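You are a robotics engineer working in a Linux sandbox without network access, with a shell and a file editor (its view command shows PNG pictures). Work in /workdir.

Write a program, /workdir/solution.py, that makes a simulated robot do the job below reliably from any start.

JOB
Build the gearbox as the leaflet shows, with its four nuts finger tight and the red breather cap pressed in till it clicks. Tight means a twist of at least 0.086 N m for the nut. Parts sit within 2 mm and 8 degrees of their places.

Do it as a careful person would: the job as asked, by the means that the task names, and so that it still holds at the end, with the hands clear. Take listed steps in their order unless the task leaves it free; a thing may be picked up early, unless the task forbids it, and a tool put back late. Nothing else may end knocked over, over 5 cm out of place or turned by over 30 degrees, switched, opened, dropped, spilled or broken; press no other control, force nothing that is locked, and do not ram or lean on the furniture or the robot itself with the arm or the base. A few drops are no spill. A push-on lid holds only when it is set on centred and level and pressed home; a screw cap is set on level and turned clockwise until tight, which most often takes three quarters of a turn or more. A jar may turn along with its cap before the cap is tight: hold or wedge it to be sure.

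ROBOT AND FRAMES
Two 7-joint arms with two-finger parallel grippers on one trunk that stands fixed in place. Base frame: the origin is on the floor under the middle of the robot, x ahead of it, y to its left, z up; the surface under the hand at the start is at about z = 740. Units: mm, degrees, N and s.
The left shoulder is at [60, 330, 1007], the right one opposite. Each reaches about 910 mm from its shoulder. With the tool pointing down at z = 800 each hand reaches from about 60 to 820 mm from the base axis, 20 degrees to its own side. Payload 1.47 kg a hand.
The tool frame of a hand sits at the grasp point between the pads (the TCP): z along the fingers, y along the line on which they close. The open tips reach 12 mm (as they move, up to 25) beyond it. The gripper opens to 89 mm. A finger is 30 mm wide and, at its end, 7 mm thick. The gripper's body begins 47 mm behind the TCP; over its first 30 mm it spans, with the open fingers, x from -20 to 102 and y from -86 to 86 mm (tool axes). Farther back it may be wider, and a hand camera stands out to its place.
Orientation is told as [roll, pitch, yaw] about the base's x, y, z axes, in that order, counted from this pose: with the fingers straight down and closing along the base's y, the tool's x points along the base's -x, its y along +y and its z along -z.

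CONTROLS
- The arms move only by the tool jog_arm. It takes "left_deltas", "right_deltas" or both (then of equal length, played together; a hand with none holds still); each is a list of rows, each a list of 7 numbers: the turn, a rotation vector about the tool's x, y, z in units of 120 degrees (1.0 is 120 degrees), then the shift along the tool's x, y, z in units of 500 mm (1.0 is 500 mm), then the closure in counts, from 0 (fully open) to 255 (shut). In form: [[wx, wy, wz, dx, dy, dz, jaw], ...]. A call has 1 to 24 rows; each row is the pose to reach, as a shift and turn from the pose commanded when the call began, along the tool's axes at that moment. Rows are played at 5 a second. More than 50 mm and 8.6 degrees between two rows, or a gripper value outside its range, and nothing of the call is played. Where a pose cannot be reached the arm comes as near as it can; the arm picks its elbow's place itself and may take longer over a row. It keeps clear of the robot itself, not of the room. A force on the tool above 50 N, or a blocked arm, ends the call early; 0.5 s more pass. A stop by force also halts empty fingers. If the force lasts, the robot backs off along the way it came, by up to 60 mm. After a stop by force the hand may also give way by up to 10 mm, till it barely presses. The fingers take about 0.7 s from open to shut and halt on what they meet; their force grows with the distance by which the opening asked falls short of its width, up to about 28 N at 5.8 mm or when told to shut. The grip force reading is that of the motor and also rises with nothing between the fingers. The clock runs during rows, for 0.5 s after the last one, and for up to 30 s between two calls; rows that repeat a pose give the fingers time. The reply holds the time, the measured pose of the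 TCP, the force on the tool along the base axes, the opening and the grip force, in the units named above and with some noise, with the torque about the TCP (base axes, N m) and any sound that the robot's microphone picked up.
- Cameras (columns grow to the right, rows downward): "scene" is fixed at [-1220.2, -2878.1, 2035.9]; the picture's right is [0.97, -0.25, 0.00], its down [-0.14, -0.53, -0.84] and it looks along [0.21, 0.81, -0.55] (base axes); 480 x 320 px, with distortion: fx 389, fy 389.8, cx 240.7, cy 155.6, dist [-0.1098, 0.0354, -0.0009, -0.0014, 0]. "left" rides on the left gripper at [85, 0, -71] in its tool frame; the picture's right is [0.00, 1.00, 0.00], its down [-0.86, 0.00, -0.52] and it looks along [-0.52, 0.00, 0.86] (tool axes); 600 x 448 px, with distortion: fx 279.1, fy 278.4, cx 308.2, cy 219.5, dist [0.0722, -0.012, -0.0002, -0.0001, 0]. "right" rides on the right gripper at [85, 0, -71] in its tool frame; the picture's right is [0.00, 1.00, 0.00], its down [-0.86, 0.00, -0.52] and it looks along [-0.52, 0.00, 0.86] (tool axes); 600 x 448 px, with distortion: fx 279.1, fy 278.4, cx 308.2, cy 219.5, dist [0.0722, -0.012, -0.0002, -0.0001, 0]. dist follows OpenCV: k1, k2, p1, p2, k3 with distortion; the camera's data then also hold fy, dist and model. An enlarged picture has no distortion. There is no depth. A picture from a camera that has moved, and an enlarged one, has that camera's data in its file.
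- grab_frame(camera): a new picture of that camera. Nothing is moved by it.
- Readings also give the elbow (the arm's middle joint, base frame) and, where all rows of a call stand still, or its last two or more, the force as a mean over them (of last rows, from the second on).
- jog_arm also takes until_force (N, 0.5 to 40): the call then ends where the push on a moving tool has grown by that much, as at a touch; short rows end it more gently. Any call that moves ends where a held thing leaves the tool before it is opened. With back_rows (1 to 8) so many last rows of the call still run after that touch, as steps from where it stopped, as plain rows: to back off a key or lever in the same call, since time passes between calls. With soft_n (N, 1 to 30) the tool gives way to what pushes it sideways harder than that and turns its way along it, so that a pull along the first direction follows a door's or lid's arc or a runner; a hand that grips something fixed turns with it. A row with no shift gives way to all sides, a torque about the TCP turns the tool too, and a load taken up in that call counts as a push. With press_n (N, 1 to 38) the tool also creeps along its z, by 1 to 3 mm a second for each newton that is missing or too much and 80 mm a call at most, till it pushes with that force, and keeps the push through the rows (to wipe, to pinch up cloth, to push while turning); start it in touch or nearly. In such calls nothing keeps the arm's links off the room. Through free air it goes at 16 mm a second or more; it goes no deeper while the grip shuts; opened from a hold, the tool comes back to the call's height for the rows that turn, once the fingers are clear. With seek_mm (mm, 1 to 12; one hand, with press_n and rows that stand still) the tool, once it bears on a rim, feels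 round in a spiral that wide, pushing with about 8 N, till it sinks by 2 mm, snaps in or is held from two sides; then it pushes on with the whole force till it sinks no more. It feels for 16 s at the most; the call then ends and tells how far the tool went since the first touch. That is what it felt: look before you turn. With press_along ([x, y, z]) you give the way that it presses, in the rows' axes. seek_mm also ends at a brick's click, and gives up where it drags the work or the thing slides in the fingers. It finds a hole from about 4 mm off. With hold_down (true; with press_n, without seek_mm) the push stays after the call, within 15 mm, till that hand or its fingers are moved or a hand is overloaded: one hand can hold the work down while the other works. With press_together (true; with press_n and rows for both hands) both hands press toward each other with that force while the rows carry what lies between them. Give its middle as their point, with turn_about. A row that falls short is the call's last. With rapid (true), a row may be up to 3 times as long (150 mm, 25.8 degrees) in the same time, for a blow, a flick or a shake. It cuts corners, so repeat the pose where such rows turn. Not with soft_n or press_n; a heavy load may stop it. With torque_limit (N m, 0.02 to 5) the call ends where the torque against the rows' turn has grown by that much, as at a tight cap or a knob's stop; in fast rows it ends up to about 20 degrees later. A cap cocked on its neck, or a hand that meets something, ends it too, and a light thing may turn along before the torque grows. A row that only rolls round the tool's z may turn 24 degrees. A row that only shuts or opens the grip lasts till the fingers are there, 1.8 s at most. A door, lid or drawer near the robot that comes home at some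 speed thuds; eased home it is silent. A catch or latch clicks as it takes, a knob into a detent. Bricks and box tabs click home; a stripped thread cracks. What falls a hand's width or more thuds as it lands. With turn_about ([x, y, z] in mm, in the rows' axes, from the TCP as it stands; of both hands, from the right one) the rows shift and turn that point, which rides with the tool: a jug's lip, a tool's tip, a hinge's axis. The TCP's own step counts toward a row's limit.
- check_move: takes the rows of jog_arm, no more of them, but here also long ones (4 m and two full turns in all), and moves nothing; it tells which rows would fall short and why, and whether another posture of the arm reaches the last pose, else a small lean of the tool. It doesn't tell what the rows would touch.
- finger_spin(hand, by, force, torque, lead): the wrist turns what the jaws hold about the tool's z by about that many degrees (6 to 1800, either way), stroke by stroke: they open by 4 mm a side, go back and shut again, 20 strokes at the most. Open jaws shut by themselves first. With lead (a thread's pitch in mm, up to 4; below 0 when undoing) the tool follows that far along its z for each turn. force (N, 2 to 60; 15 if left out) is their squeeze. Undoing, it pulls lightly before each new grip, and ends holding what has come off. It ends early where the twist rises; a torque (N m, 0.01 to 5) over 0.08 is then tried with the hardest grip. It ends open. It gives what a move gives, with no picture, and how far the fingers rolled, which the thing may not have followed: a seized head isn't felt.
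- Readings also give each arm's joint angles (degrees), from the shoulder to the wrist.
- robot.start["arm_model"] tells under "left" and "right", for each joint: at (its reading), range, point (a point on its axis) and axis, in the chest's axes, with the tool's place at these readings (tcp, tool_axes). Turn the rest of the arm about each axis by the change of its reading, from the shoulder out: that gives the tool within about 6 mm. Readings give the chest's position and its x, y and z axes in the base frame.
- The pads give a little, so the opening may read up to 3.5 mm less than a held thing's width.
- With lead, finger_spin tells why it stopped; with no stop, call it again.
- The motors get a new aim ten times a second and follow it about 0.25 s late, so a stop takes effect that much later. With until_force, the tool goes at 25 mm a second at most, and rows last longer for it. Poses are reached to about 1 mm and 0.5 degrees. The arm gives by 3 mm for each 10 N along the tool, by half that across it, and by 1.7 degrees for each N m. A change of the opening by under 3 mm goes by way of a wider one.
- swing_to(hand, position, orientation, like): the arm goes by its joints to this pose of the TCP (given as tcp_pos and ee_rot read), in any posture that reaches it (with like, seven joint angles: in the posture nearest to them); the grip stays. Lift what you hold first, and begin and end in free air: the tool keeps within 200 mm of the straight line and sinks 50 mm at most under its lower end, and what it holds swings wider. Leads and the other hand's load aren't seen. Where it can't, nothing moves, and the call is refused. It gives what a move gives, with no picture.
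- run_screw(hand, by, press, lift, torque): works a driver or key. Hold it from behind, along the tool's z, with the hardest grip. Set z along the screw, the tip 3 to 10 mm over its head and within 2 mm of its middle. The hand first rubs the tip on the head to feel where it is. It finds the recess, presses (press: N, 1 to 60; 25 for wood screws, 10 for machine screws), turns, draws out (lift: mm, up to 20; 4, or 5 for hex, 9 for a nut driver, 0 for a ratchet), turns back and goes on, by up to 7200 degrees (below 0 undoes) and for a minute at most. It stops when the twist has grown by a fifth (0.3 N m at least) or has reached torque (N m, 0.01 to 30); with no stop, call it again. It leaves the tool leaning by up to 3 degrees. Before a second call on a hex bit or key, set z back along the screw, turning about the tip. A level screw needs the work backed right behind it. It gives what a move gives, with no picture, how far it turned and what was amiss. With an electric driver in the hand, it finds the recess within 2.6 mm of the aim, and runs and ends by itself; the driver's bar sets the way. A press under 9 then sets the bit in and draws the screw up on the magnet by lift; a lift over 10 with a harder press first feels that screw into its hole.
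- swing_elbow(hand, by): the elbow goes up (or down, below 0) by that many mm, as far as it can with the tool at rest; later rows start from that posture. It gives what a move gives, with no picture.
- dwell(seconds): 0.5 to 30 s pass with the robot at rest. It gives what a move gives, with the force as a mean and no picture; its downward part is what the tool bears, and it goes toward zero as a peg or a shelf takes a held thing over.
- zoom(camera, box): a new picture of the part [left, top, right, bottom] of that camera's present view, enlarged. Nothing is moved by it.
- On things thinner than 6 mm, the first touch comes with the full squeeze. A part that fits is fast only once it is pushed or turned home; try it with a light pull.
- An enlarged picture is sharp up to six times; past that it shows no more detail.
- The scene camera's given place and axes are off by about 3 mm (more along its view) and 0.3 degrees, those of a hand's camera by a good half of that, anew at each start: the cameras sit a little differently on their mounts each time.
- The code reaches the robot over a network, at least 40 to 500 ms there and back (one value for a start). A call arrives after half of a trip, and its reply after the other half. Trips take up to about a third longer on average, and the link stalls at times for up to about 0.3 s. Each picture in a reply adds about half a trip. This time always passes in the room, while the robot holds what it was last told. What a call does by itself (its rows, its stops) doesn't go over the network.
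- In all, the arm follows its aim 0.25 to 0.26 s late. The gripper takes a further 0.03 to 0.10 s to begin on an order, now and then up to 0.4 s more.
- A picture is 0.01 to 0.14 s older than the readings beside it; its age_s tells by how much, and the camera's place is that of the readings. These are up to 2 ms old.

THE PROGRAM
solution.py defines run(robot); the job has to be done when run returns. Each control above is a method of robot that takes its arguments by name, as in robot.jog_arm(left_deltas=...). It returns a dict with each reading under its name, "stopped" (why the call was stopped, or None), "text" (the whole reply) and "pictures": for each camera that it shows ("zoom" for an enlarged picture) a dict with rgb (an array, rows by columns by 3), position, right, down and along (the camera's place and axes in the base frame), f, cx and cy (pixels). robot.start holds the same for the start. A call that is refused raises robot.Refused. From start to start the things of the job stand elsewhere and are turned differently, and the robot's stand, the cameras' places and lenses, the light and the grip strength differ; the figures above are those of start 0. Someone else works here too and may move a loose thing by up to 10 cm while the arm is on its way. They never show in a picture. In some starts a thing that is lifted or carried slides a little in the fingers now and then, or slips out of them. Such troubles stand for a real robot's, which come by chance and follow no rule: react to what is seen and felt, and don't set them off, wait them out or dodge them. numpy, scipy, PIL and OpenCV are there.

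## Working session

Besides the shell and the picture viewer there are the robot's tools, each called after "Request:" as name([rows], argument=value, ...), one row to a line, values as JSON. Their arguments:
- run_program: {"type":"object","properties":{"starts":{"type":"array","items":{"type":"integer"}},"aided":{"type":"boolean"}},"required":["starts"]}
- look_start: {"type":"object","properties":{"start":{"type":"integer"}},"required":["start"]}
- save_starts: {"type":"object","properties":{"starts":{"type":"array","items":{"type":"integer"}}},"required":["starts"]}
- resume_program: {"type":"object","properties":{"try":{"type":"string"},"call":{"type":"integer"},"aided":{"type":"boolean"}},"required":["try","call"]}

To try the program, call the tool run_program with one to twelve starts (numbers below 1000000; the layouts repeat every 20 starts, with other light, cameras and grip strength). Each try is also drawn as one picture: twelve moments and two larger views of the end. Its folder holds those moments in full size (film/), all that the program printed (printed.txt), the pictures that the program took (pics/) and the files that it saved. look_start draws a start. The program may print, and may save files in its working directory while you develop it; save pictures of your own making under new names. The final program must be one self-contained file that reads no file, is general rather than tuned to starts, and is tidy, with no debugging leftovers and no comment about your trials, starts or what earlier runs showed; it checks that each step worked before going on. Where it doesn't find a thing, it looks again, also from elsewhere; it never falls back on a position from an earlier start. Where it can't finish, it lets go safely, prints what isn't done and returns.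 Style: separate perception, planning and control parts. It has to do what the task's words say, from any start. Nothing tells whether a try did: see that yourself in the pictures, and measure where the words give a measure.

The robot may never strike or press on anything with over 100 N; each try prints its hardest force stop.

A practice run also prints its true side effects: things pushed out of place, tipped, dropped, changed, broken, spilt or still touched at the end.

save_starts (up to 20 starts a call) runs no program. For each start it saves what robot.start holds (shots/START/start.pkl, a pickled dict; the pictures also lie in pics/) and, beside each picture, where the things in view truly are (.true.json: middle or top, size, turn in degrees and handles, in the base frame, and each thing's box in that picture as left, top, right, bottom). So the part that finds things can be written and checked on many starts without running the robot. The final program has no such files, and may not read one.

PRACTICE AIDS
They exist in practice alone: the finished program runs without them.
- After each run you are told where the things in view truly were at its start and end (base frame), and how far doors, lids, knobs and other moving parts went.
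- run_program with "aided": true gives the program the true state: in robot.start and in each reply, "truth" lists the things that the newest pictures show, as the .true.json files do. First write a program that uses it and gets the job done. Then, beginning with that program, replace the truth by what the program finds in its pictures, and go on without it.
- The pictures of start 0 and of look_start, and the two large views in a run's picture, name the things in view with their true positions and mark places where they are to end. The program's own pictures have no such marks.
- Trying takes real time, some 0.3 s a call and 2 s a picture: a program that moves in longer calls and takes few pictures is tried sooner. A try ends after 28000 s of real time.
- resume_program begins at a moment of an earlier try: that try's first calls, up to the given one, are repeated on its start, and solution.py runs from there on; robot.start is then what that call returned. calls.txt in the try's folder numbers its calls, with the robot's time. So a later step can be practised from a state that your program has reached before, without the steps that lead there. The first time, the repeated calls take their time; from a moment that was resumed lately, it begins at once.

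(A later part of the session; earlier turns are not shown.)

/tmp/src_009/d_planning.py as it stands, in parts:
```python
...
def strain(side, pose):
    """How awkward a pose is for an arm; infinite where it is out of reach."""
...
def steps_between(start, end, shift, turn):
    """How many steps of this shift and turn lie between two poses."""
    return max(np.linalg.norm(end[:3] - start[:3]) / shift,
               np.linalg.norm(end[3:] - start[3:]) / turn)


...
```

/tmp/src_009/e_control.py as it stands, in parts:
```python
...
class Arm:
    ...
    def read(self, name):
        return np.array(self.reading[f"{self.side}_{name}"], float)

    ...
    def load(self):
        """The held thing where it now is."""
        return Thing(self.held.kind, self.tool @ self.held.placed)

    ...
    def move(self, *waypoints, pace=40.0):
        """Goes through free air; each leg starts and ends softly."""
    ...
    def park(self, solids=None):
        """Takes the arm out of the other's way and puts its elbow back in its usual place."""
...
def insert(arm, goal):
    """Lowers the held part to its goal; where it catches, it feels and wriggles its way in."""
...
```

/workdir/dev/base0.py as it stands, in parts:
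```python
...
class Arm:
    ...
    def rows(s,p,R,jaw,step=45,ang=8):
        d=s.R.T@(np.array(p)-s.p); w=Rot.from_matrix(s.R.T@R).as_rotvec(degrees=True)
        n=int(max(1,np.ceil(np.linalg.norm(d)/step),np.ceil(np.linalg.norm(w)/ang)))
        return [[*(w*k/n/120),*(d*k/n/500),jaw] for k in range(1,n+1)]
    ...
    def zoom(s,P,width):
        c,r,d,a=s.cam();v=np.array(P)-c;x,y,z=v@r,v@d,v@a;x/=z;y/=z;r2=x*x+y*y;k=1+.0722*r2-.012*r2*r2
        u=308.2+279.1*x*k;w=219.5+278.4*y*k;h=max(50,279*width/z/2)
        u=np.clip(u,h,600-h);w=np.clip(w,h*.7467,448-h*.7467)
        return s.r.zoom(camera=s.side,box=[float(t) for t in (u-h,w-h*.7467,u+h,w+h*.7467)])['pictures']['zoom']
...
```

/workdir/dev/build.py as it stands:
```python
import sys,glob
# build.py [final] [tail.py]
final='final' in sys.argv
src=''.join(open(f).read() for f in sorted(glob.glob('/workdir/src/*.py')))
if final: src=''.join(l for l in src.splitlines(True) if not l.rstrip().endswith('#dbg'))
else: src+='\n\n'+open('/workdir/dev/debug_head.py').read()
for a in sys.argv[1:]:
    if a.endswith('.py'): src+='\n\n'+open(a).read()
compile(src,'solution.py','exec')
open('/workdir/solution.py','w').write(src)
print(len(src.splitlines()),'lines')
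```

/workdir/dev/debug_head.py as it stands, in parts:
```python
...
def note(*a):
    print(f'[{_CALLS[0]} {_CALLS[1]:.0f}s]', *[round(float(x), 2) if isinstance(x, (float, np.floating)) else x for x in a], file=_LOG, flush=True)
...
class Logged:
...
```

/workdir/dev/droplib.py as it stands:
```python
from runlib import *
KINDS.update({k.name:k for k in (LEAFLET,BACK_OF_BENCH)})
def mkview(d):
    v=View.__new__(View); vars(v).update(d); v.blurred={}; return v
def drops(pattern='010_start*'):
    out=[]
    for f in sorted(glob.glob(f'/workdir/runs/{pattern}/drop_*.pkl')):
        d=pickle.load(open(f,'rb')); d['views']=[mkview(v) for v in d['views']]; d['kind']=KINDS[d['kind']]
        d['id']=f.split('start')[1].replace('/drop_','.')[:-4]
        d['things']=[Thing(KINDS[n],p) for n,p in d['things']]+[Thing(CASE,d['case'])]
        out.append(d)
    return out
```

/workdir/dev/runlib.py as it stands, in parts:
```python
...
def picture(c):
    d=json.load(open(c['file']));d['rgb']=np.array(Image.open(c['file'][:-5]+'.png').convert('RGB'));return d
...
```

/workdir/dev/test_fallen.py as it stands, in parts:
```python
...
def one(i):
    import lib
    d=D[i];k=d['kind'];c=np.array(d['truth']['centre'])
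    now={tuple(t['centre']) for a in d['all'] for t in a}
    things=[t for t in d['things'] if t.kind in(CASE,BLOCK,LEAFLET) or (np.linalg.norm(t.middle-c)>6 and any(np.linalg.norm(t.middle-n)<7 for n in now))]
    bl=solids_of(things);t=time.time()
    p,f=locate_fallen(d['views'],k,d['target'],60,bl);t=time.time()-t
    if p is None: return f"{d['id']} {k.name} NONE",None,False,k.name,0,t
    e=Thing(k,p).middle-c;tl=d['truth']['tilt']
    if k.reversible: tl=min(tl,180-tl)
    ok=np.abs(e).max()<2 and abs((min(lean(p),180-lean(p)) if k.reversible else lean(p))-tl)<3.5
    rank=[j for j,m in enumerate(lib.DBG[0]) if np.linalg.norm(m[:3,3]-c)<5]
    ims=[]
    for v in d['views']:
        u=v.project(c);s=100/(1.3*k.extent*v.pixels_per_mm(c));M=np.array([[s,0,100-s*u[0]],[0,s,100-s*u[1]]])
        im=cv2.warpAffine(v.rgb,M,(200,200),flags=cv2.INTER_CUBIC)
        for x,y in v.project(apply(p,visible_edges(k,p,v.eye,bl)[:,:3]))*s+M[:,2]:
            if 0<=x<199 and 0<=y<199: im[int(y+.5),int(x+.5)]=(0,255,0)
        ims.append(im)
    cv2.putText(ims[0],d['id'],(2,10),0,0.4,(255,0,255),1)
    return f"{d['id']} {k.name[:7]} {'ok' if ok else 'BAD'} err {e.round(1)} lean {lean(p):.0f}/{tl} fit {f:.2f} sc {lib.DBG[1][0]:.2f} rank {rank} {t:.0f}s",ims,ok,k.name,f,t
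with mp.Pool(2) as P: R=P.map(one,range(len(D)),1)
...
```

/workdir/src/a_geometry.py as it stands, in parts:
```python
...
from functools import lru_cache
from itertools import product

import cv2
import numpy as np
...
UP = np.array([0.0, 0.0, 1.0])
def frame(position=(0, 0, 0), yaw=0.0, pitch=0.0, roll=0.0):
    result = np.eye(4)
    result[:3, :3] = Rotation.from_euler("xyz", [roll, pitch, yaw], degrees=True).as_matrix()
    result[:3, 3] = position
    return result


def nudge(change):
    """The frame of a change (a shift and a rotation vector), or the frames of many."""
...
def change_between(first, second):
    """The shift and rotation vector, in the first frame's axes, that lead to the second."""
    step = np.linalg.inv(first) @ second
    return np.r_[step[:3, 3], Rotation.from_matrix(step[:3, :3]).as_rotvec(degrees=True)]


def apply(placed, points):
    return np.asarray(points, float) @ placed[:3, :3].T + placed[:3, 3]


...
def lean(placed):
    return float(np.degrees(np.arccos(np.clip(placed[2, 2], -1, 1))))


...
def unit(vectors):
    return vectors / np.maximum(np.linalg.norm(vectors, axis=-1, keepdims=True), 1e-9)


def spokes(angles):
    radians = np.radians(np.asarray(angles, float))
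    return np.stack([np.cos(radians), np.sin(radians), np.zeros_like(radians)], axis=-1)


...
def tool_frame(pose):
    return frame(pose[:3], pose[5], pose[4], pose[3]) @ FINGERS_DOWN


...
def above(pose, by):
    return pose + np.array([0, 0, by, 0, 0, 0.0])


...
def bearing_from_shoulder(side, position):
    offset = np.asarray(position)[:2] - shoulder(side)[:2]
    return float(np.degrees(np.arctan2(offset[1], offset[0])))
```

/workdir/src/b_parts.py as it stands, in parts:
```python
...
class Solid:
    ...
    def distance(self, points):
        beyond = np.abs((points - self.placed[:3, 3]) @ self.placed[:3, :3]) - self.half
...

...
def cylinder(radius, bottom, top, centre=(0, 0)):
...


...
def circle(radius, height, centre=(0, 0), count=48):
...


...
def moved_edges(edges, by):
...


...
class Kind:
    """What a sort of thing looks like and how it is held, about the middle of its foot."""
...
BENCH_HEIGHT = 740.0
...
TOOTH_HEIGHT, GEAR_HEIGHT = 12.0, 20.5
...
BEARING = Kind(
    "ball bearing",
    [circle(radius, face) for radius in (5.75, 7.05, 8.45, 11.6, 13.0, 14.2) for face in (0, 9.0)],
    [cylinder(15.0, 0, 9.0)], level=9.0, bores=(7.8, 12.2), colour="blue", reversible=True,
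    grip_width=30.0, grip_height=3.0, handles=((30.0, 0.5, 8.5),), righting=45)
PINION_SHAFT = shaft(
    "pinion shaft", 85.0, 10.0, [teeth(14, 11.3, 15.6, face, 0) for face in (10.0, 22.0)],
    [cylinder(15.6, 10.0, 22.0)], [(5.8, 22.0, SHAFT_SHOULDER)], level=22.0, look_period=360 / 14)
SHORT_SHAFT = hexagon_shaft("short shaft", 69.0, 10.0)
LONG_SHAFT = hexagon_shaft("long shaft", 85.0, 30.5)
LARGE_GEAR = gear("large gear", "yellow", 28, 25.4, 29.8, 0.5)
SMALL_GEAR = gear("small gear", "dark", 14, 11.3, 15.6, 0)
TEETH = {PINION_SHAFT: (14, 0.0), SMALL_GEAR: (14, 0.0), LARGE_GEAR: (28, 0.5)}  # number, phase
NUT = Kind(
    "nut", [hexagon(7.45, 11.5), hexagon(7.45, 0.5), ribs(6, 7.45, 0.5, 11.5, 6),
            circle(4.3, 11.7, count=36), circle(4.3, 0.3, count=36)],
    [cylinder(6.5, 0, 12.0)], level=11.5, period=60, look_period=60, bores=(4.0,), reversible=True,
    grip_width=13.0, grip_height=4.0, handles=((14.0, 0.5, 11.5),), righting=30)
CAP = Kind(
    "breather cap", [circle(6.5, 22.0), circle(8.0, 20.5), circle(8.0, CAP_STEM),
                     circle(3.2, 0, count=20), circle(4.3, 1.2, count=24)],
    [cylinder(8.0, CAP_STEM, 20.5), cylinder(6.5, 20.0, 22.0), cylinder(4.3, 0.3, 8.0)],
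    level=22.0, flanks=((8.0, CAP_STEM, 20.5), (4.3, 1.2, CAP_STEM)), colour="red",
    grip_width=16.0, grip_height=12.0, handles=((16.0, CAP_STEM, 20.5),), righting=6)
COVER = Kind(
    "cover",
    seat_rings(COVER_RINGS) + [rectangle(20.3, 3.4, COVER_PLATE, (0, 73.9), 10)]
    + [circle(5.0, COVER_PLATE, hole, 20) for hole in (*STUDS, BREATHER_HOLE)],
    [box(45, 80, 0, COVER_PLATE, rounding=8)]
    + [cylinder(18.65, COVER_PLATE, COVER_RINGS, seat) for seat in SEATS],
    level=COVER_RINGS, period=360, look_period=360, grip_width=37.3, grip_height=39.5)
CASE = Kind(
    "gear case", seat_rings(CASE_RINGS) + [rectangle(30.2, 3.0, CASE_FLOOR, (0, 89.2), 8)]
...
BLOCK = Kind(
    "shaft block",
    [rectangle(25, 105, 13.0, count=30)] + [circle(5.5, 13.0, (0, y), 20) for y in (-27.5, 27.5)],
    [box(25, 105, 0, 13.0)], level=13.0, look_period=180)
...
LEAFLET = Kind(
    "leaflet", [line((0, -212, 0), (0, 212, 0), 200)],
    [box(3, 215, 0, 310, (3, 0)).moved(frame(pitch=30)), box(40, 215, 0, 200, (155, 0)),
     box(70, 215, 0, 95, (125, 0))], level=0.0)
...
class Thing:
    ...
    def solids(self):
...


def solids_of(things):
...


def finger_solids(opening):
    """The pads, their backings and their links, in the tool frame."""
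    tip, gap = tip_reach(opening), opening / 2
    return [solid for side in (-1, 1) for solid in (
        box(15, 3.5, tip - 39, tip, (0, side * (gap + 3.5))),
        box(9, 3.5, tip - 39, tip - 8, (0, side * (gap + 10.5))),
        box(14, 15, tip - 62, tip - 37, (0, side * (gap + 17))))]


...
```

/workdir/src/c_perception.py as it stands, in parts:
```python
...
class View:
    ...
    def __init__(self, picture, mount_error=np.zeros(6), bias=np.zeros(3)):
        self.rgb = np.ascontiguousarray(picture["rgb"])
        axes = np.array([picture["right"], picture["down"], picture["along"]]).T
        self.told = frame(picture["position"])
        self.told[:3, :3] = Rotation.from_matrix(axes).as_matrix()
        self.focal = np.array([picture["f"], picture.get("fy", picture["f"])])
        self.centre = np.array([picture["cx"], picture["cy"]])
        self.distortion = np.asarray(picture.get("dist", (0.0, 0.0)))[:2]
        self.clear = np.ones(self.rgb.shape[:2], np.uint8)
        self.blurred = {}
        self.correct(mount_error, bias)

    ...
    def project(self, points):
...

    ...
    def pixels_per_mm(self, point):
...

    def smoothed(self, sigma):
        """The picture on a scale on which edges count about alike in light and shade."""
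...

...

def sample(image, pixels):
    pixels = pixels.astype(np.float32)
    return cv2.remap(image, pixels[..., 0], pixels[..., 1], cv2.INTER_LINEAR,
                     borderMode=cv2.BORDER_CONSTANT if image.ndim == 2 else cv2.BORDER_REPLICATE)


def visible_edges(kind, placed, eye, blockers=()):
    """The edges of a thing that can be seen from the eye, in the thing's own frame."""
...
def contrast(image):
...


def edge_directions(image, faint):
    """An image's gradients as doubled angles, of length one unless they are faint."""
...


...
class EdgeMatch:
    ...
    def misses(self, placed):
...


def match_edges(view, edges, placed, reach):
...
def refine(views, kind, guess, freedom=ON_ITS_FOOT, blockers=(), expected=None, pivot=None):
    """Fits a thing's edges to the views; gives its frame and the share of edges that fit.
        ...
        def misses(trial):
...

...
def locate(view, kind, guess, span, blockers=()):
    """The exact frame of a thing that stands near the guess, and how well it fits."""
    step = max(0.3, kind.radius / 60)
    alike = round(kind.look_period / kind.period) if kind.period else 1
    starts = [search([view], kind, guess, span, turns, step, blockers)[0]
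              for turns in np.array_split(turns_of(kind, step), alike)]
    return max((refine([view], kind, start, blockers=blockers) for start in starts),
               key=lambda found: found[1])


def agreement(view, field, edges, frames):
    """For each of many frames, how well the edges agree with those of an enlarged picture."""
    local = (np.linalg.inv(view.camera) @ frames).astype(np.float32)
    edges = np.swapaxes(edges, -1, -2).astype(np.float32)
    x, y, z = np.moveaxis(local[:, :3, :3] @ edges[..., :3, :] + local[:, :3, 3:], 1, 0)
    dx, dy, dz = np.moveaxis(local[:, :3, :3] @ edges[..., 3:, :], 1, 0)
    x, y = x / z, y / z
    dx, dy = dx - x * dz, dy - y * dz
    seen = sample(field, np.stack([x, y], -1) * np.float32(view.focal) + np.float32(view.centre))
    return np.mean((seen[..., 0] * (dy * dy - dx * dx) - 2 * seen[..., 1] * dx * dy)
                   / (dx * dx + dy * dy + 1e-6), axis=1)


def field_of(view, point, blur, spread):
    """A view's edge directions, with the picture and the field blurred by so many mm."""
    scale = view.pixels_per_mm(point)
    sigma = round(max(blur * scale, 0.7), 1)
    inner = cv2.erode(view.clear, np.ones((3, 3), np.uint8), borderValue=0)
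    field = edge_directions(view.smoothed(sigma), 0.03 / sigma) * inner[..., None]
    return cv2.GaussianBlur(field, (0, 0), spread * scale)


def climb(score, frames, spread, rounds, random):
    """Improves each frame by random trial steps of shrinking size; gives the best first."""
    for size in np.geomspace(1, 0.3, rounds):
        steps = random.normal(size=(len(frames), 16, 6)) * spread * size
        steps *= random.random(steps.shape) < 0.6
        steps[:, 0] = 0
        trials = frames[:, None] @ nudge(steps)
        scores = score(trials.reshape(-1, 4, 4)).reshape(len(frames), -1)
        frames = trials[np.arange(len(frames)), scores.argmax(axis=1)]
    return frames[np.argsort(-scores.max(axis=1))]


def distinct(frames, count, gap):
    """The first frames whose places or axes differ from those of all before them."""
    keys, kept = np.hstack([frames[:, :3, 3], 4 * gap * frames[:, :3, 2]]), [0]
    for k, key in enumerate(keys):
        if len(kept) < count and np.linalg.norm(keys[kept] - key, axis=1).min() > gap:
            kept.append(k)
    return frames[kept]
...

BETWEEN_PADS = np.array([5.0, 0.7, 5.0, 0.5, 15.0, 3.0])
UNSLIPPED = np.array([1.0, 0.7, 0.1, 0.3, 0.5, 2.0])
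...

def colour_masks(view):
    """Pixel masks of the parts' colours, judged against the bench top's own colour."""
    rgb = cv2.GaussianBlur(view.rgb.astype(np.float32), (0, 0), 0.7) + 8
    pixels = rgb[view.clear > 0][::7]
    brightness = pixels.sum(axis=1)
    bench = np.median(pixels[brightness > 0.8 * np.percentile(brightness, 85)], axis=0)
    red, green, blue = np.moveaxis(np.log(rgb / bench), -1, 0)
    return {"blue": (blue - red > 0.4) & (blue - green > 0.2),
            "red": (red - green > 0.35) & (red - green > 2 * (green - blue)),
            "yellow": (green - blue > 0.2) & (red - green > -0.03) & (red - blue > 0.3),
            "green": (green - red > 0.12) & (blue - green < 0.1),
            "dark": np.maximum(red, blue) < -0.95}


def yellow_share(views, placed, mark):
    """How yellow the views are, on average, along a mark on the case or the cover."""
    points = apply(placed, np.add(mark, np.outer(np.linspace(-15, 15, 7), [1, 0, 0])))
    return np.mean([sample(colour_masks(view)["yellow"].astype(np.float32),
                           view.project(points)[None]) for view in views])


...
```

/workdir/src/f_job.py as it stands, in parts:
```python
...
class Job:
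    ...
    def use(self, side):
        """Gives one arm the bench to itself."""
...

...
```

View /workdir/view/out.png

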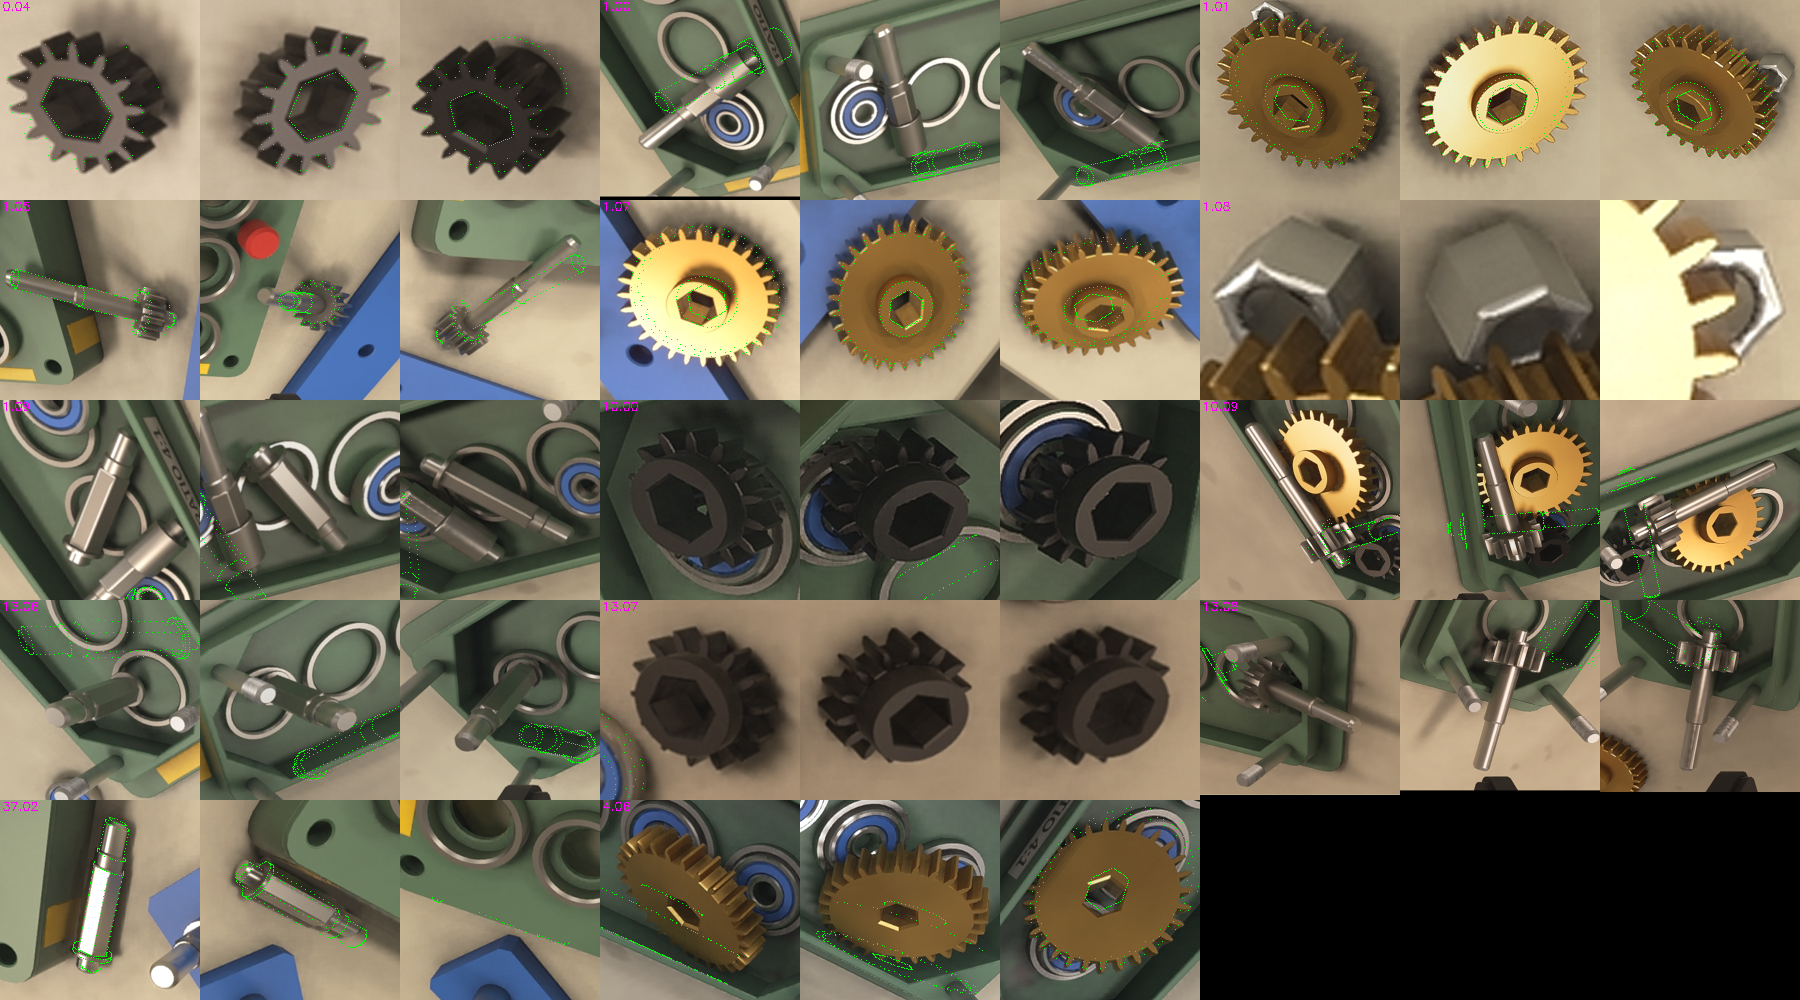

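```bash
cd /workdir && python3 - <<'EOF'
s=open('src/c_perception.py').read()
a=s.index('def agreement(');b=s.index('BETWEEN_PADS =')
s=s[:a]+'''def agreement(view, field, edges, frames):
    """For each of many frames, how well the edges agree with those of an enlarged picture.

    The field holds the picture's edge directions, and a bonus for the part's own colour.
    """
    local = (np.linalg.inv(view.camera) @ frames).astype(np.float32)
    edges = np.swapaxes(edges, -1, -2).astype(np.float32)
    x, y, z = np.moveaxis(local[:, :3, :3] @ edges[..., :3, :] + local[:, :3, 3:], 1, 0)
    dx, dy, dz = np.moveaxis(local[:, :3, :3] @ edges[..., 3:, :], 1, 0)
    x, y = x / z, y / z
    dx, dy = dx - x * dz, dy - y * dz
    seen = sample(field, np.stack([x, y], -1) * np.float32(view.focal) + np.float32(view.centre))
    return np.mean((seen[..., 0] * (dy * dy - dx * dx) - 2 * seen[..., 1] * dx * dy)
                   / (dx * dx + dy * dy + 1e-6) + seen[..., 2], axis=1)


def field_of(view, point, blur, spread, bonus=None):
    """A view's edge directions and a bonus, with picture and field blurred by so many mm."""
    scale = view.pixels_per_mm(point)
    sigma = round(max(blur * scale, 0.7), 1)
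    inner = cv2.erode(view.clear, np.ones((3, 3), np.uint8), borderValue=0)
    field = np.dstack([edge_directions(view.smoothed(sigma), 0.03 / sigma),
                       0 * inner if bonus is None else bonus])
    return cv2.GaussianBlur(np.float32(field * inner[..., None]), (0, 0), spread * scale)


def climb(score, frames, spread, rounds, random):
    """Improves each frame by random trial steps of shrinking size; gives the best first."""
    for size in np.geomspace(1, 0.3, rounds):
        steps = random.normal(size=(len(frames), 16, 6)) * spread * size
        steps *= random.random(steps.shape) < 0.6
        steps[:, 0] = 0
        trials = frames[:, None] @ nudge(steps)
        scores = score(trials.reshape(-1, 4, 4)).reshape(len(frames), -1)
        frames = trials[np.arange(len(frames)), scores.argmax(axis=1)]
    return frames[np.argsort(-scores.max(axis=1))]


def distinct(frames, count, gap):
    """The first frames whose places or axes differ from those of all before them."""
    keys, kept = np.hstack([frames[:, :3, 3], 4 * gap * frames[:, :3, 2]]), []
    for k, key in enumerate(keys):
        if len(kept) < count and (np.linalg.norm(keys[kept] - key, axis=1) > gap).all():
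            kept.append(k)
    return frames[kept]


@lru_cache
def rough_outlines(kind, count):
    """A round part's outline about its middle, as seen from 0, 10, ... 180 degrees off its axis."""
    drums = [(solid.rounding - 1.5 * (kind in TEETH and solid.rounding > 15),
              *(solid.placed[2, 3] + np.array([-1, 1]) * solid.half[2])) for solid in kind.solids]
    rims = [(radius, end) for radius, *ends in drums for end in ends]
    rims += product(kind.bores, (0, kind.height))
    plain = Kind(kind.name, [circle(radius, end, count=int(4 * radius)) for radius, end in rims],
                 [cylinder(*drum) for drum in drums], kind.level, flanks=drums)
    middle, outlines = frame(-UP * kind.height / 2), []
    for angle in np.clip(np.arange(0, 181, 10), 1, 179):
        edges = visible_edges(plain, middle, apply(frame(pitch=angle), 260 * UP))
        outlines.append(moved_edges(edges, middle)[np.arange(count) * len(edges) // count])
    return np.array(outlines, np.float32)


def outline_score(fields, kind, count):
    """A function that tells how well a round part's outline fits with its middle at some frames."""

    def score(frames):
        total, facing, axes = 0.0, frames.copy(), frames[:, :3, 2]
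        for view, field in fields.items():
            sight = unit(view.eye - frames[:, :3, 3])
            facing[:, :3, 1] = unit(np.cross(axes, sight))
            facing[:, :3, 0] = np.cross(facing[:, :3, 1], axes)
            angles = np.degrees(np.arccos(np.clip(np.sum(sight * axes, axis=1), -1, 1)))
            outlines = rough_outlines(kind, count)[np.round(angles / 10).astype(int)]
            total = total + agreement(view, field, outlines, facing)
        return total

    return score


def guesses(masks, kind, centre, span, blockers, random):
    """Many frames in which a round part's middle might have come to rest near a place."""
    thinnest = min(kind.grip_width, kind.height) / 2
    points = np.c_[centre[:2] + random.uniform(-span, span, (300000, 2)),
                   BENCH_HEIGHT + thinnest + 120 * random.random(300000) ** 2]
    against = 0
    for view, mask in masks.items():
        if not kind.colour:
            mask = contrast(view.smoothed(1.2)) > 0.025
        near = cv2.GaussianBlur(np.float32(mask), (0, 0),
                                0.2 * kind.grip_width * view.pixels_per_mm(centre))
        against = against + (sample(near, view.project(points).reshape(-1, 100, 2)).ravel() < 0.1)
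    points = points[random.random(len(points)) < 0.2 ** (against ** 2)]
    room = room_at(points, blockers)
    points = points[(room > 0.6 * thinnest) & (room < kind.extent + GEAR_HEIGHT)]
    count = min(30000, 30 * len(points))
    leans = np.r_[random.normal(0, 8, count), random.normal(95, 5, count),
                  np.degrees(np.arccos(random.uniform(-1, 1, 2 * count)))]
    turns = spokes(random.uniform(0, 360, len(leans))) * leans[:, None]
    frames = nudge(np.hstack([random.choice(points, len(leans)), turns]))
    return frames[frames[:, 2, 3] - np.abs(frames[:, 2, 2]) * kind.height / 2 > BENCH_HEIGHT - 2]


def likely_middles(views, kind, centre, span, blockers, tint, random):
    """The frames about a round part's middle in which its rough outline and colour fit best."""
    masks = {view: colour_masks(view)[kind.colour or "steel"] for view in views}
    frames = guesses(masks, kind, centre, span, blockers, random)
    if not len(frames):
        return frames
    blur = np.sqrt(kind.extent) / 3.2
    coarse, fine = (
        outline_score({view: field_of(view, centre, size, size / 2, tint * mask)
                       for view, mask in masks.items()}, kind, count)
        for size, count in ((blur, 32), (blur / 2, 80)))
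    spread = blur * step_sizes(kind) * [1, 1, 1, 1, 1, 0]
    scores = np.concatenate([coarse(chunk) for chunk in np.array_split(frames, 30)])
    frames = distinct(frames[np.argsort(-scores)[:3000]], 250, 3 * blur)
    frames = distinct(climb(coarse, frames, 1.5 * spread, 8, random), 50, 2 * blur)
    frames = climb(fine, np.vstack([frames, frames @ frame(roll=180)]), spread, 12, random)
    if kind.reversible:
        frames[frames[:, 2, 2] < 0] @= frame(roll=180)
    core = np.outer(np.linspace(-0.4, 0.4, 9), UP * kind.height)
    free = [room_at(apply(middle, core), blockers).min() > -1 for middle in frames]
    return distinct(frames[free], 8, 2 * blur)


def step_sizes(kind):
    """Shifts and turns that each move a thing's edges by about a millimetre."""
    tilt = 70 / kind.extent
    return np.array([1, 1, max(1.3, kind.height / 25), tilt, tilt, 60 / kind.radius])


def settle(fields, kind, middle, blockers, random):
    """Lets all of a thing's edges settle into ever sharper fields; gives its frame and score."""
    lowered = frame(-UP * kind.height / 2)
    seen = {view: visible_edges(kind, middle @ lowered, view.eye, blockers) for view in fields[0]}
    seen = {view: moved_edges(edges, lowered)[random.permutation(len(edges))[:150]]
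            for view, edges in seen.items() if len(edges) >= 30}
    if len(seen) < 2:
        return middle @ lowered, 0.0
    middles = np.array([middle] * 4)
    for size, field in zip((1.0, 0.4), fields):
        def score(frames):
            return sum(agreement(view, field[view], edges, frames) for view, edges in seen.items())

        middles = climb(score, middles, size * step_sizes(kind), 7, random)[:2]
    return middles[0] @ lowered, score(middles)[0] / len(seen)


ANYHOW = np.array([5.0, 5.0, 5.0, 20.0, 20.0, 20.0])
SURE_FIT = 0.56


def locate_fallen(views, kind, centre, span, blockers):
    """The frame of a round part that lies anyhow near a place, and how well it fits."""
    random, best = np.random.default_rng(0), (None, 0.0)
    blockers = [solid for solid in blockers if solid.distance(centre) < 1.5 * span + 80]
    fields = [{view: field_of(view, centre, 0.2, spread) for view in views} for spread in (0.6, 0.3)]
    turns = np.unique(np.arange(3) / 3 * (360 / TEETH[kind][0] if kind in TEETH else kind.period))
    for tint in (1.0, 0.5, 2.0) if kind.colour else (0.3, 0.0, 0.6):
        found = [settle(fields, kind, middle @ frame(yaw=turn), blockers, random)
                 for middle in likely_middles(views, kind, centre, span, blockers, tint, random)
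                 for turn in turns]
        for placed, _ in sorted(found, key=FIT)[-3:]:
            best = max(best, refine(views, kind, placed, ANYHOW, blockers), key=FIT)
        global DBG; DBG = tint  #dbg
        if best[1] > SURE_FIT + 0.04:
            break
    return best


'''+s[b:]
s=s.replace('''def sample(image''','''FIT = itemgetter(1)     # of a frame and its fit


def sample(image''').replace('key=lambda found: found[1]','key=FIT')
a=s.index('def colour_masks');b=s.index('def yellow_share')
s=s[:a]+'''def bench_colour(view):
    """The colour of the bench top, which is most of what is bright in a wide view."""
    pixels = view.rgb[view.clear > 0][::7].astype(np.float32)
    brightness = pixels.sum(axis=1)
    return np.median(pixels[brightness > 0.8 * np.percentile(brightness, 85)], axis=0)


def colour_masks(view):
    """Pixel masks of the parts' colours, judged against the bench top's own colour."""
    rgb = cv2.GaussianBlur(view.rgb.astype(np.float32), (0, 0), 0.7)
    bench = bench_colour(view) if view.bench_colour is None else view.bench_colour
    red, green, blue = np.moveaxis(np.log((rgb + 8) / (bench + 8)), -1, 0)
    masks = {"blue": (blue - red > 0.4) & (blue - green > 0.2),
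             "red": (red - green > 0.35) & (red - green > 2 * (green - blue)),
             "yellow": (green - blue > 0.2) & (red - green > -0.03) & (red - blue > 0.3),
             "green": (green - red > 0.12) & (blue - green < 0.1),
             "dark": np.maximum(red, blue) < -0.95}
    masks["black"] = (green < -1.0) & (2 * green - red - blue < 0.12)
    masks["steel"] = ~(masks["blue"] | masks["red"] | masks["yellow"] | masks["green"])
    return masks


'''+s[b:]
s=s.replace('        self.blurred = {}\n','        self.blurred, self.bench_colour = {}, None\n')
open('src/c_perception.py','w').write(s)
s=open('src/b_parts.py').read().replace('"dark", 14','"black", 14')
s=s.replace('''def finger_solids''','''def room_at(points, solids):
    """How far points are from the bench top and from the nearest of the solids."""
    return np.min([points[:, 2] - BENCH_HEIGHT] + [solid.distance(points) for solid in solids], 0)


def finger_solids''')
open('src/b_parts.py','w').write(s)
s=open('src/a_geometry.py').read().replace('import product\n','import product\nfrom operator import itemgetter\n');open('src/a_geometry.py','w').write(s)
s=open('dev/droplib.py').read().replace('v.blurred={};','v.blurred={}; v.bench_colour=None;').replace("        out.append(d)","""        w=os.path.dirname(f)
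        if w not in W: W[w]=[(np.linalg.inv(v.tool)@v.camera,bench_colour(v)) for v in map(mkview,pickle.load(open(w+'/wide.pkl','rb')))]
        for v in d['views']: v.bench_colour=np.median([c for m,c in W[w] if np.allclose(m,np.linalg.inv(v.tool)@v.camera,atol=1e-3)],axis=0)
        out.append(d)""").replace("    out=[]","    out=[];W={}");open('dev/droplib.py','w').write(s)
s=open('dev/test_fallen.py').read()
s=s.replace("    rank=[j for j,m in enumerate(lib.DBG[0]) if np.linalg.norm(m[:3,3]-c)<5]\n","").replace(" sc {lib.DBG[1][0]:.2f} rank {rank}"," tint {lib.DBG}")
open('dev/test_fallen.py','w').write(s)
EOF
time python3 dev/test_fallen.py
```

```text
1.00 long sh BAD err [ 0.  -0.  -2.4] lean 82/77 fit 0.45 tint 0.6 7s
1.08 nut BAD err [-32.5   0.7  13.9] lean 20/13 fit 0.48 tint 0.6 5s
37.02 short s BAD err [-1.8 -1.1  2.5] lean 88/93 fit 0.40 tint 0.6 6s
ball bearing [0.84, 0.83, 0.7, 0.87, 0.88, 0.8, 0.87, 0.82, 0.72, 0.78] t 1.7
breather cap [0.62, 0.81, 0.89, 0.62] t 1.9
large gear [0.87, 0.77, 0.76, 0.84, 0.85, 0.8, 0.75, 0.82, 0.68, 0.84, 0.77] t 2.2
long shaft [0.7, 0.68, 0.63, 0.73] t 2.9
nut [0.77, 0.75, 0.73, 0.69, 0.87, 0.82, 0.69, 0.79, 0.77, 0.64] t 2.2
pinion shaft [0.61, 0.67, 0.68, 0.67] t 3.0
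short shaft [0.7, 0.62, 0.75, 0.72, 0.61, 0.67] t 2.8
small gear [0.6, 0.69, 0.72, 0.82, 0.64, 0.72] t 1.9
55 of 58
real	1m7.224s
user	2m8.381s
sys	0m2.760s
```

```bash
cd /workdir && python3 - <<'EOF'
s=open('src/c_perception.py').read()
s=s.replace('''    return distinct(frames[free], 8, 2 * blur)
''','''    turns = np.unique(np.arange(3) / 3 * (360 / TEETH[kind][0] if kind in TEETH else kind.period))
    return [middle @ frame(yaw=turn) for middle in distinct(frames[free], 8, 2 * blur)
            for turn in turns]


def likely_covers(views, centre, span, blockers, random):
    """The frames about the cover's middle that fit best, each starting from one of its bosses."""
    middles = np.array([
        boss @ frame(UP * BOSS.height / 2, yaw) @ frame((0, -y, -COVER.height / 2))
        for boss in likely_middles(views, BOSS, centre, span, blockers, 0.0, random)
        for _, y in SEATS for yaw in range(0, 360, 3)])
    edges = moved_edges(np.vstack(COVER.edges)[::3], frame(-UP * COVER.height / 2))
    fields = {view: field_of(view, centre, 0.5, 1.2) for view in views}

    def score(frames):
        return sum(agreement(view, field, edges, frames) for view, field in fields.items())

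    if len(middles):
        middles = climb(score, middles[np.argsort(-score(middles))[:60]], 2 * step_sizes(COVER),
                        12, random)
    return distinct(middles, 6, 3) if len(middles) else []
''')
a=s.index('    turns = np.unique(np.arange(3) / 3',s.index('def locate_fallen'));b=s.index('        for placed, _ in sorted(found')
s=s[:a]+'''    for tint in (1.0, 0.5, 2.0) if kind.colour else (0.3, 0.0, 0.6):
        if kind is COVER:
            middles = list(likely_covers(views, centre, span, blockers, random))
        else:
            middles = list(likely_middles(views, kind, centre, span, blockers, tint, random))
        if best[1] > 0.3:
            middles += list(best[0] @ frame(UP * kind.height / 2)
                            @ nudge(random.normal(size=(16, 6)) * 2 * step_sizes(kind)))
        found = [settle(fields, kind, middle, blockers, random) for middle in middles]
'''+s[b:]
open('src/c_perception.py','w').write(s)
s=open('src/b_parts.py').read()
s=s.replace('''CASE = Kind(''','''BOSS = Kind("boss of the cover", [], [cylinder(18.65, 0, 4)], level=4, bores=(16.25,),
            reversible=True, grip_width=60.0)
CASE = Kind(''')
open('src/b_parts.py','w').write(s)
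EOF
time python3 dev/test_fallen.py cover 1.00;  python3 dev/test_fallen.py 37.02 1.08 | head -2; python3 dev/test_fallen.py cover 0.00 > /dev/null
```

```text
1.00 long sh ok err [-0.3  0.2 -0.2] lean 77/77 fit 0.64 tint 0.6 7s
1.11 cover ok err [-0.6  0.2  0.4] lean 0/0 fit 0.83 tint 0.3 2s
10.11 cover ok err [-0.4  0.3  0.1] lean 18/18 fit 0.68 tint 0.3 2s
13.11 cover ok err [-0.2  0.6 -0.4] lean 0/0 fit 0.79 tint 0.3 2s
37.11 cover ok err [ 0.1 -0.2 -0.1] lean 6/6 fit 0.78 tint 0.3 2s
4.11 cover ok err [0.4 0.2 0.8] lean 1/0 fit 0.78 tint 0.3 2s
9.11 cover ok err [-0.3  0.6 -0.1] lean 20/19 fit 0.63 tint 0.3 2s
cover [0.83, 0.68, 0.79, 0.78, 0.78, 0.63] t 2.1
long shaft [0.64] t 7.2
7 of 7
1.08 nut BAD err [-32.5   0.6  13.9] lean 20/13 fit 0.49 tint 0.6 5s
37.02 short s ok err [-1.1  0.4 -0. ] lean 95/93 fit 0.43 tint 0.6 7s
real	0m12.066s
user	0m20.490s
sys	0m0.628s
```

View /workdir/view/out.png

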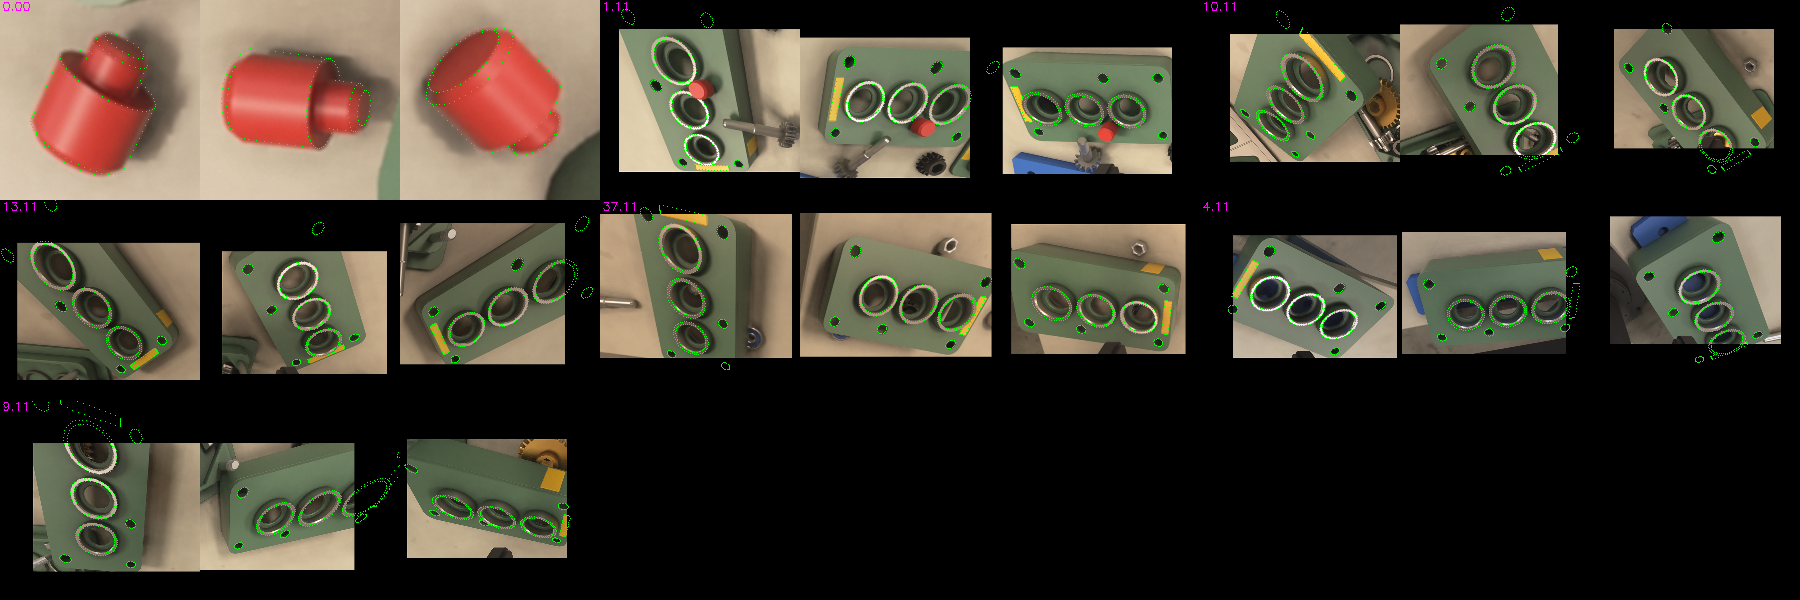

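```bash
cd /workdir && python3 - <<'EOF'
import sys; sys.path.insert(0,'dev')
from droplib import *
D={d['id']:d for d in drops()}
def per_edge(kind,ids):
    acc={}
    for i in ids:
        d=D[i];c=np.array(d['truth']['centre'])
        p,f=locate_fallen(d['views'],kind,c,12,[])
        print(i,round(f,2),p[:3,3],round(lean(p),1))
        for v in d['views']:
            e=visible_edges(kind,p,v.eye);m=match_edges(v,e,p,1.2)
            r=np.hypot(e[:,0],e[:,1]);rad=np.c_[e[:,:2]/r[:,None],0*r]
            base=v.project(apply(p,e[:,:3]))
            jr=np.sum((v.project(apply(p,e[:,:3]+rad))-base)*m.normals,1);jz=np.sum((v.project(apply(p,e[:,:3]+UP))-base)*m.normals,1)
            for k in range(len(e)):
                if m.weights[k]>0.5: acc.setdefault((round(r[k],1),round(e[k,2],1) if abs(e[k,5])<.5 else -1),[]).append((jr[k],jz[k],-m.misses(p)[k]))
    for key,a in sorted(acc.items()):
        a=np.array(a)
        if len(a)<40: continue
        x=least_squares(lambda x:np.r_[a[:,:2]@x-a[:,2],0.05*x],[0,0],loss='cauchy',f_scale=0.2).x
        print('  ',[float(k) for k in key],len(a),'dr,dz',x,'in',np.mean(np.abs(a[:,:2]@x-a[:,2])<.3).round(2))
per_edge(CAP,['0.00','1.03','10.04'])
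per_edge(LONG_SHAFT,['13.09','37.08','4.00','9.01'])
EOF
```

```text
0.00 0.67 [647.32 499.96 748.28] 90.2
1.03 0.81 [557.02 253.06 777.59] 0.6
10.04 0.9 [300.24 297.19 752.43] 0.2
   [4.3, 1.2] 66 dr,dz [0.12 0.08] in 0.65
   [6.5, 22.0] 366 dr,dz [0.   0.09] in 0.77
   [8.0, -1.0] 162 dr,dz [-0.1 -0. ] in 0.77
   [8.0, 7.0] 261 dr,dz [-0.16 -0.08] in 0.85
   [8.0, 20.5] 356 dr,dz [ 0.01 -0.46] in 0.7
13.09 0.69 [484.   415.87 750.18] 93.9
37.08 0.68 [455.73  26.14 750.02] 93.6
4.00 0.63 [479.39 517.59 750.98] 93.8
9.01 0.73 [303.6   89.74 750.25] 93.9
   [3.3, 0.0] 143 dr,dz [ 0.34 -0.05] in 0.71
   [3.3, 85.0] 125 dr,dz [0.08 0.01] in 0.85
   [4.7, -1.0] 463 dr,dz [ 0.02 -0.  ] in 0.88
   [4.7, 1.5] 142 dr,dz [ 0.13 -0.06] in 0.67
   [4.7, 83.5] 138 dr,dz [-0.02 -0.18] in 0.72
   [5.7, 55.2] 177 dr,dz [-0.02  0.02] in 0.73
   [5.9, 49.5] 62 dr,dz [ 0.12 -0.13] in 0.48
   [6.1, 30.5] 40 dr,dz [-0.02  0.16] in 0.68
   [6.1, 49.5] 69 dr,dz [ 0.08 -0.17] in 0.59
   [6.4, 30.5] 44 dr,dz [-0.04  0.11] in 0.61
   [6.4, 49.5] 65 dr,dz [ 0.02 -0.07] in 0.62
   [6.8, -1.0] 648 dr,dz [0.04 0.  ] in 0.79
   [8.3, -1.0] 347 dr,dz [0.09 0.  ] in 0.99
   [8.3, 8.0] 337 dr,dz [ 0.08 -0.06] in 0.79
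   [8.3, 30.5] 306 dr,dz [-0.06  0.27] in 0.7
```

```bash
cd /workdir && cat > dev/test_false.py <<'EOF'
import os
os.environ['OMP_NUM_THREADS']=os.environ['OPENBLAS_NUM_THREADS']='1'
from droplib import *
import multiprocessing as mp
cv2.setNumThreads(1)
D={d['id']:d for d in drops()}
jobs=[(i,k) for i in ('0.02','4.00','4.02','4.01','13.07','1.03','9.06') for k in (BEARING,PINION_SHAFT,SHORT_SHAFT,LONG_SHAFT,LARGE_GEAR,SMALL_GEAR,NUT,CAP,COVER)]
def one(j):
    i,k=jobs[j];d=D[i]
    bl=solids_of([t for t in d['things'] if t.kind in(CASE,BLOCK,LEAFLET,COVER)])
    p,f=locate_fallen(d['views'],k,d['target'],60,bl)
    if p is None: return i,k.name,0,''
    m=Thing(k,p).middle
    t=min((t for a in d['all'] for t in a),key=lambda t:np.linalg.norm(m-t['centre']))
    return i,k.name,f,t['name'] if np.linalg.norm(m-t['centre'])<40 else ''
with mp.Pool(2) as P: R=P.map(one,range(len(jobs)),1)
for k in dict.fromkeys(r[1] for r in R): print(k,[f'{r[2]:.2f} {r[3][:5]}' for r in R if r[1]==k])
EOF
time python3 dev/test_false.py
```

```text
ball bearing ['0.84 ball ', '0.00 ', '0.00 ', '0.60 ', '0.88 ball ', '0.42 ', '0.36 small']
pinion shaft ['0.34 gear ', '0.43 long ', '0.27 short', '0.68 pinio', '0.28 ball ', '0.21 breat', '0.23 small']
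short shaft ['0.40 gear ', '0.35 long ', '0.61 short', '0.37 pinio', '0.36 nut', '0.26 breat', '0.28 large']
long shaft ['0.35 gear ', '0.63 long ', '0.44 short', '0.33 pinio', '0.23 ', '0.27 breat', '0.27 large']
large gear ['0.00 ', '0.00 ', '0.00 ', '0.16 ', '0.47 ', '0.45 ', '0.77 large']
small gear ['0.51 ball ', '0.23 ', '0.30 long ', '0.32 pinio', '0.82 small', '0.42 breat', '0.79 small']
nut ['0.53 ball ', '0.51 long ', '0.49 short', '0.53 pinio', '0.75 nut', '0.59 ', '0.51 large']
breather cap ['0.00 ', '0.00 ', '0.00 ', '0.85 pinio', '0.00 ', '0.81 breat', '0.00 ']
cover ['0.60 ', '0.40 long ', '0.38 ', '0.34 ', '0.62 ', '0.62 ', '0.45 ']
real	2m14.981s
user	4m21.998s
sys	0m1.427s
```

```bash
cd /workdir
cat > dev/t_reach.py <<'EOF'
def run(robot):
    robot = Logged(robot)
    job = Job(robot); job.use(None)
    arm = job.arms['left']
    def check(*way):
        poses = []; start = arm.aim
        for end in way:
            n = int(np.ceil(steps_between(start, end, 200, 45))); poses += list(np.linspace(start, end, n + 1)[1:]); start = end
        base = tool_frame(arm.aim); rows = []
        for pose in poses:
            c = change_between(base, tool_frame(pose)); rows.append(np.r_[c[3:] / 120, c[:3] / 500, 0].tolist())
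        try: r = robot.check_move(left_deltas=rows)
        except robot.Refused as e: return 'R', str(e)
        return ('.' if 'every row is in reach' in r['text'] else 'X'), r['text']
    arm.move(np.array([400, 200, 950, 0, 0, 110.0]))
    why = {}
    for pitch, z, turns in ((70, 790, range(60, 301, 20)), (-30, 770, range(0, 301, 30))):
        note('pitch', pitch, list(turns))
        for spot in ((300, 0), (400, 0), (520, 0), (620, 0), (300, 250), (400, 330), (550, 330), (700, 330), (300, -150), (450, -200), (250, 120)):
            out = ''
            for turn in turns:
                yaw = bearing_from_shoulder('left', spot) + turn
                pose = np.r_[spot, z, 0, pitch, yaw]
                c, text = check(above(pose, 115), pose); out += c + ('+' if np.isfinite(max(strain('left', pose), strain('left', above(pose, 115)))) else '-') + ' '
                if c != '.': why[(pitch, spot, turn)] = text
            note(str(spot).ljust(12), out)
    pickle.dump(why, open('why.pkl', 'wb'))
    for spot, turn in (((420, 0), 180), ((420, 0), 130), ((420, 0), 225), ((320, 0), 170)):
        yaw = bearing_from_shoulder('left', spot) + turn
        try:
            arm.move(np.r_[spot, 950, 0, -25, yaw - 100]); arm.move(np.r_[spot, 950, 0, 70, yaw], np.r_[spot, 900, 0, 70, yaw])
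            note('EXEC', spot, turn, arm.pose, arm.read('joint angles'), arm.read('elbow'), arm.read('wrist_force'))
            robot.zoom(camera='scene', box=[200, 80, 360, 190])
            arm.move(np.r_[spot, 950, 0, 0, 90]); note('BACK', arm.read('joint angles'))
        except Setback as e: note('SETBACK', e, arm.pose, arm.read('joint angles'))
        arm.parked = False; arm.park()
EOF
python3 dev/build.py dev/t_reach.py
```

```text
1924 lines
```

Request:
run_program(starts=[1], aided=true)

```text
start 1: the program ran to its end; ended at 115 s after 291 calls; force stops 0; side effects: none; picture: runs/011_start1/film.png
truly, at the start (base frame, mm): ball bearing middle [426.0, -76.0, 744.0], turned 143.0 degrees; ball bearing middle [682.0, -162.0, 744.0], turned 123.0 degrees; ball bearing middle [620.0, -100.0, 744.0], turned 48.0 degrees; ball bearing middle [696.0, 69.0, 744.0], turned 67.0 degrees; ball bearing middle [707.0, -63.0, 744.0], turned -72.0 degrees; ball bearing middle [538.0, -111.0, 744.0], turned -94.0 degrees; pinion shaft middle [355.0, 195.0, 782.0], turned 165.0 degrees; short shaft middle [420.0, 215.0, 779.0], turned -98.0 degrees; long shaft middle [443.0, 378.0, 787.0], turned -98.0 degrees; large gear middle [563.0, -194.0, 750.0], turned -167.0 degrees; small gear middle [624.0, -264.0, 750.0], turned -177.0 degrees; large gear middle [400.0, -361.0, 750.0], turned -34.0 degrees; gearbox cover middle [577.0, 270.0, 763.0], turned -83.0 degrees; nut middle [704.0, 236.0, 746.0], turned 95.0 degrees; nut middle [441.0, -19.0, 746.0], turned 175.0 degrees; nut middle [490.0, -119.0, 746.0], turned 63.0 degrees
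truly, at the end (base frame, mm): ball bearing middle [426.0, -76.0, 744.0], turned 143.0 degrees; ball bearing middle [682.0, -162.0, 744.0], turned 123.0 degrees; ball bearing middle [620.0, -100.0, 744.0], turned 48.0 degrees; ball bearing middle [696.0, 69.0, 744.0], turned 67.0 degrees; ball bearing middle [707.0, -63.0, 744.0], turned -72.0 degrees; ball bearing middle [538.0, -111.0, 744.0], turned -94.0 degrees; pinion shaft middle [355.0, 195.0, 782.0], turned 165.0 degrees; short shaft middle [420.0, 215.0, 779.0], turned -98.0 degrees; long shaft middle [443.0, 378.0, 787.0], turned -98.0 degrees; large gear middle [563.0, -194.0, 750.0], turned -167.0 degrees; small gear middle [624.0, -264.0, 750.0], turned -177.0 degrees; large gear middle [400.0, -361.0, 750.0], turned -34.0 degrees; gearbox cover middle [577.0, 270.0, 763.0], turned -83.0 degrees; nut middle [704.0, 236.0, 746.0], turned 95.0 degrees; nut middle [441.0, -19.0, 746.0], turned 175.0 degrees; nut middle [490.0, -119.0, 746.0], turned 63.0 degrees
```

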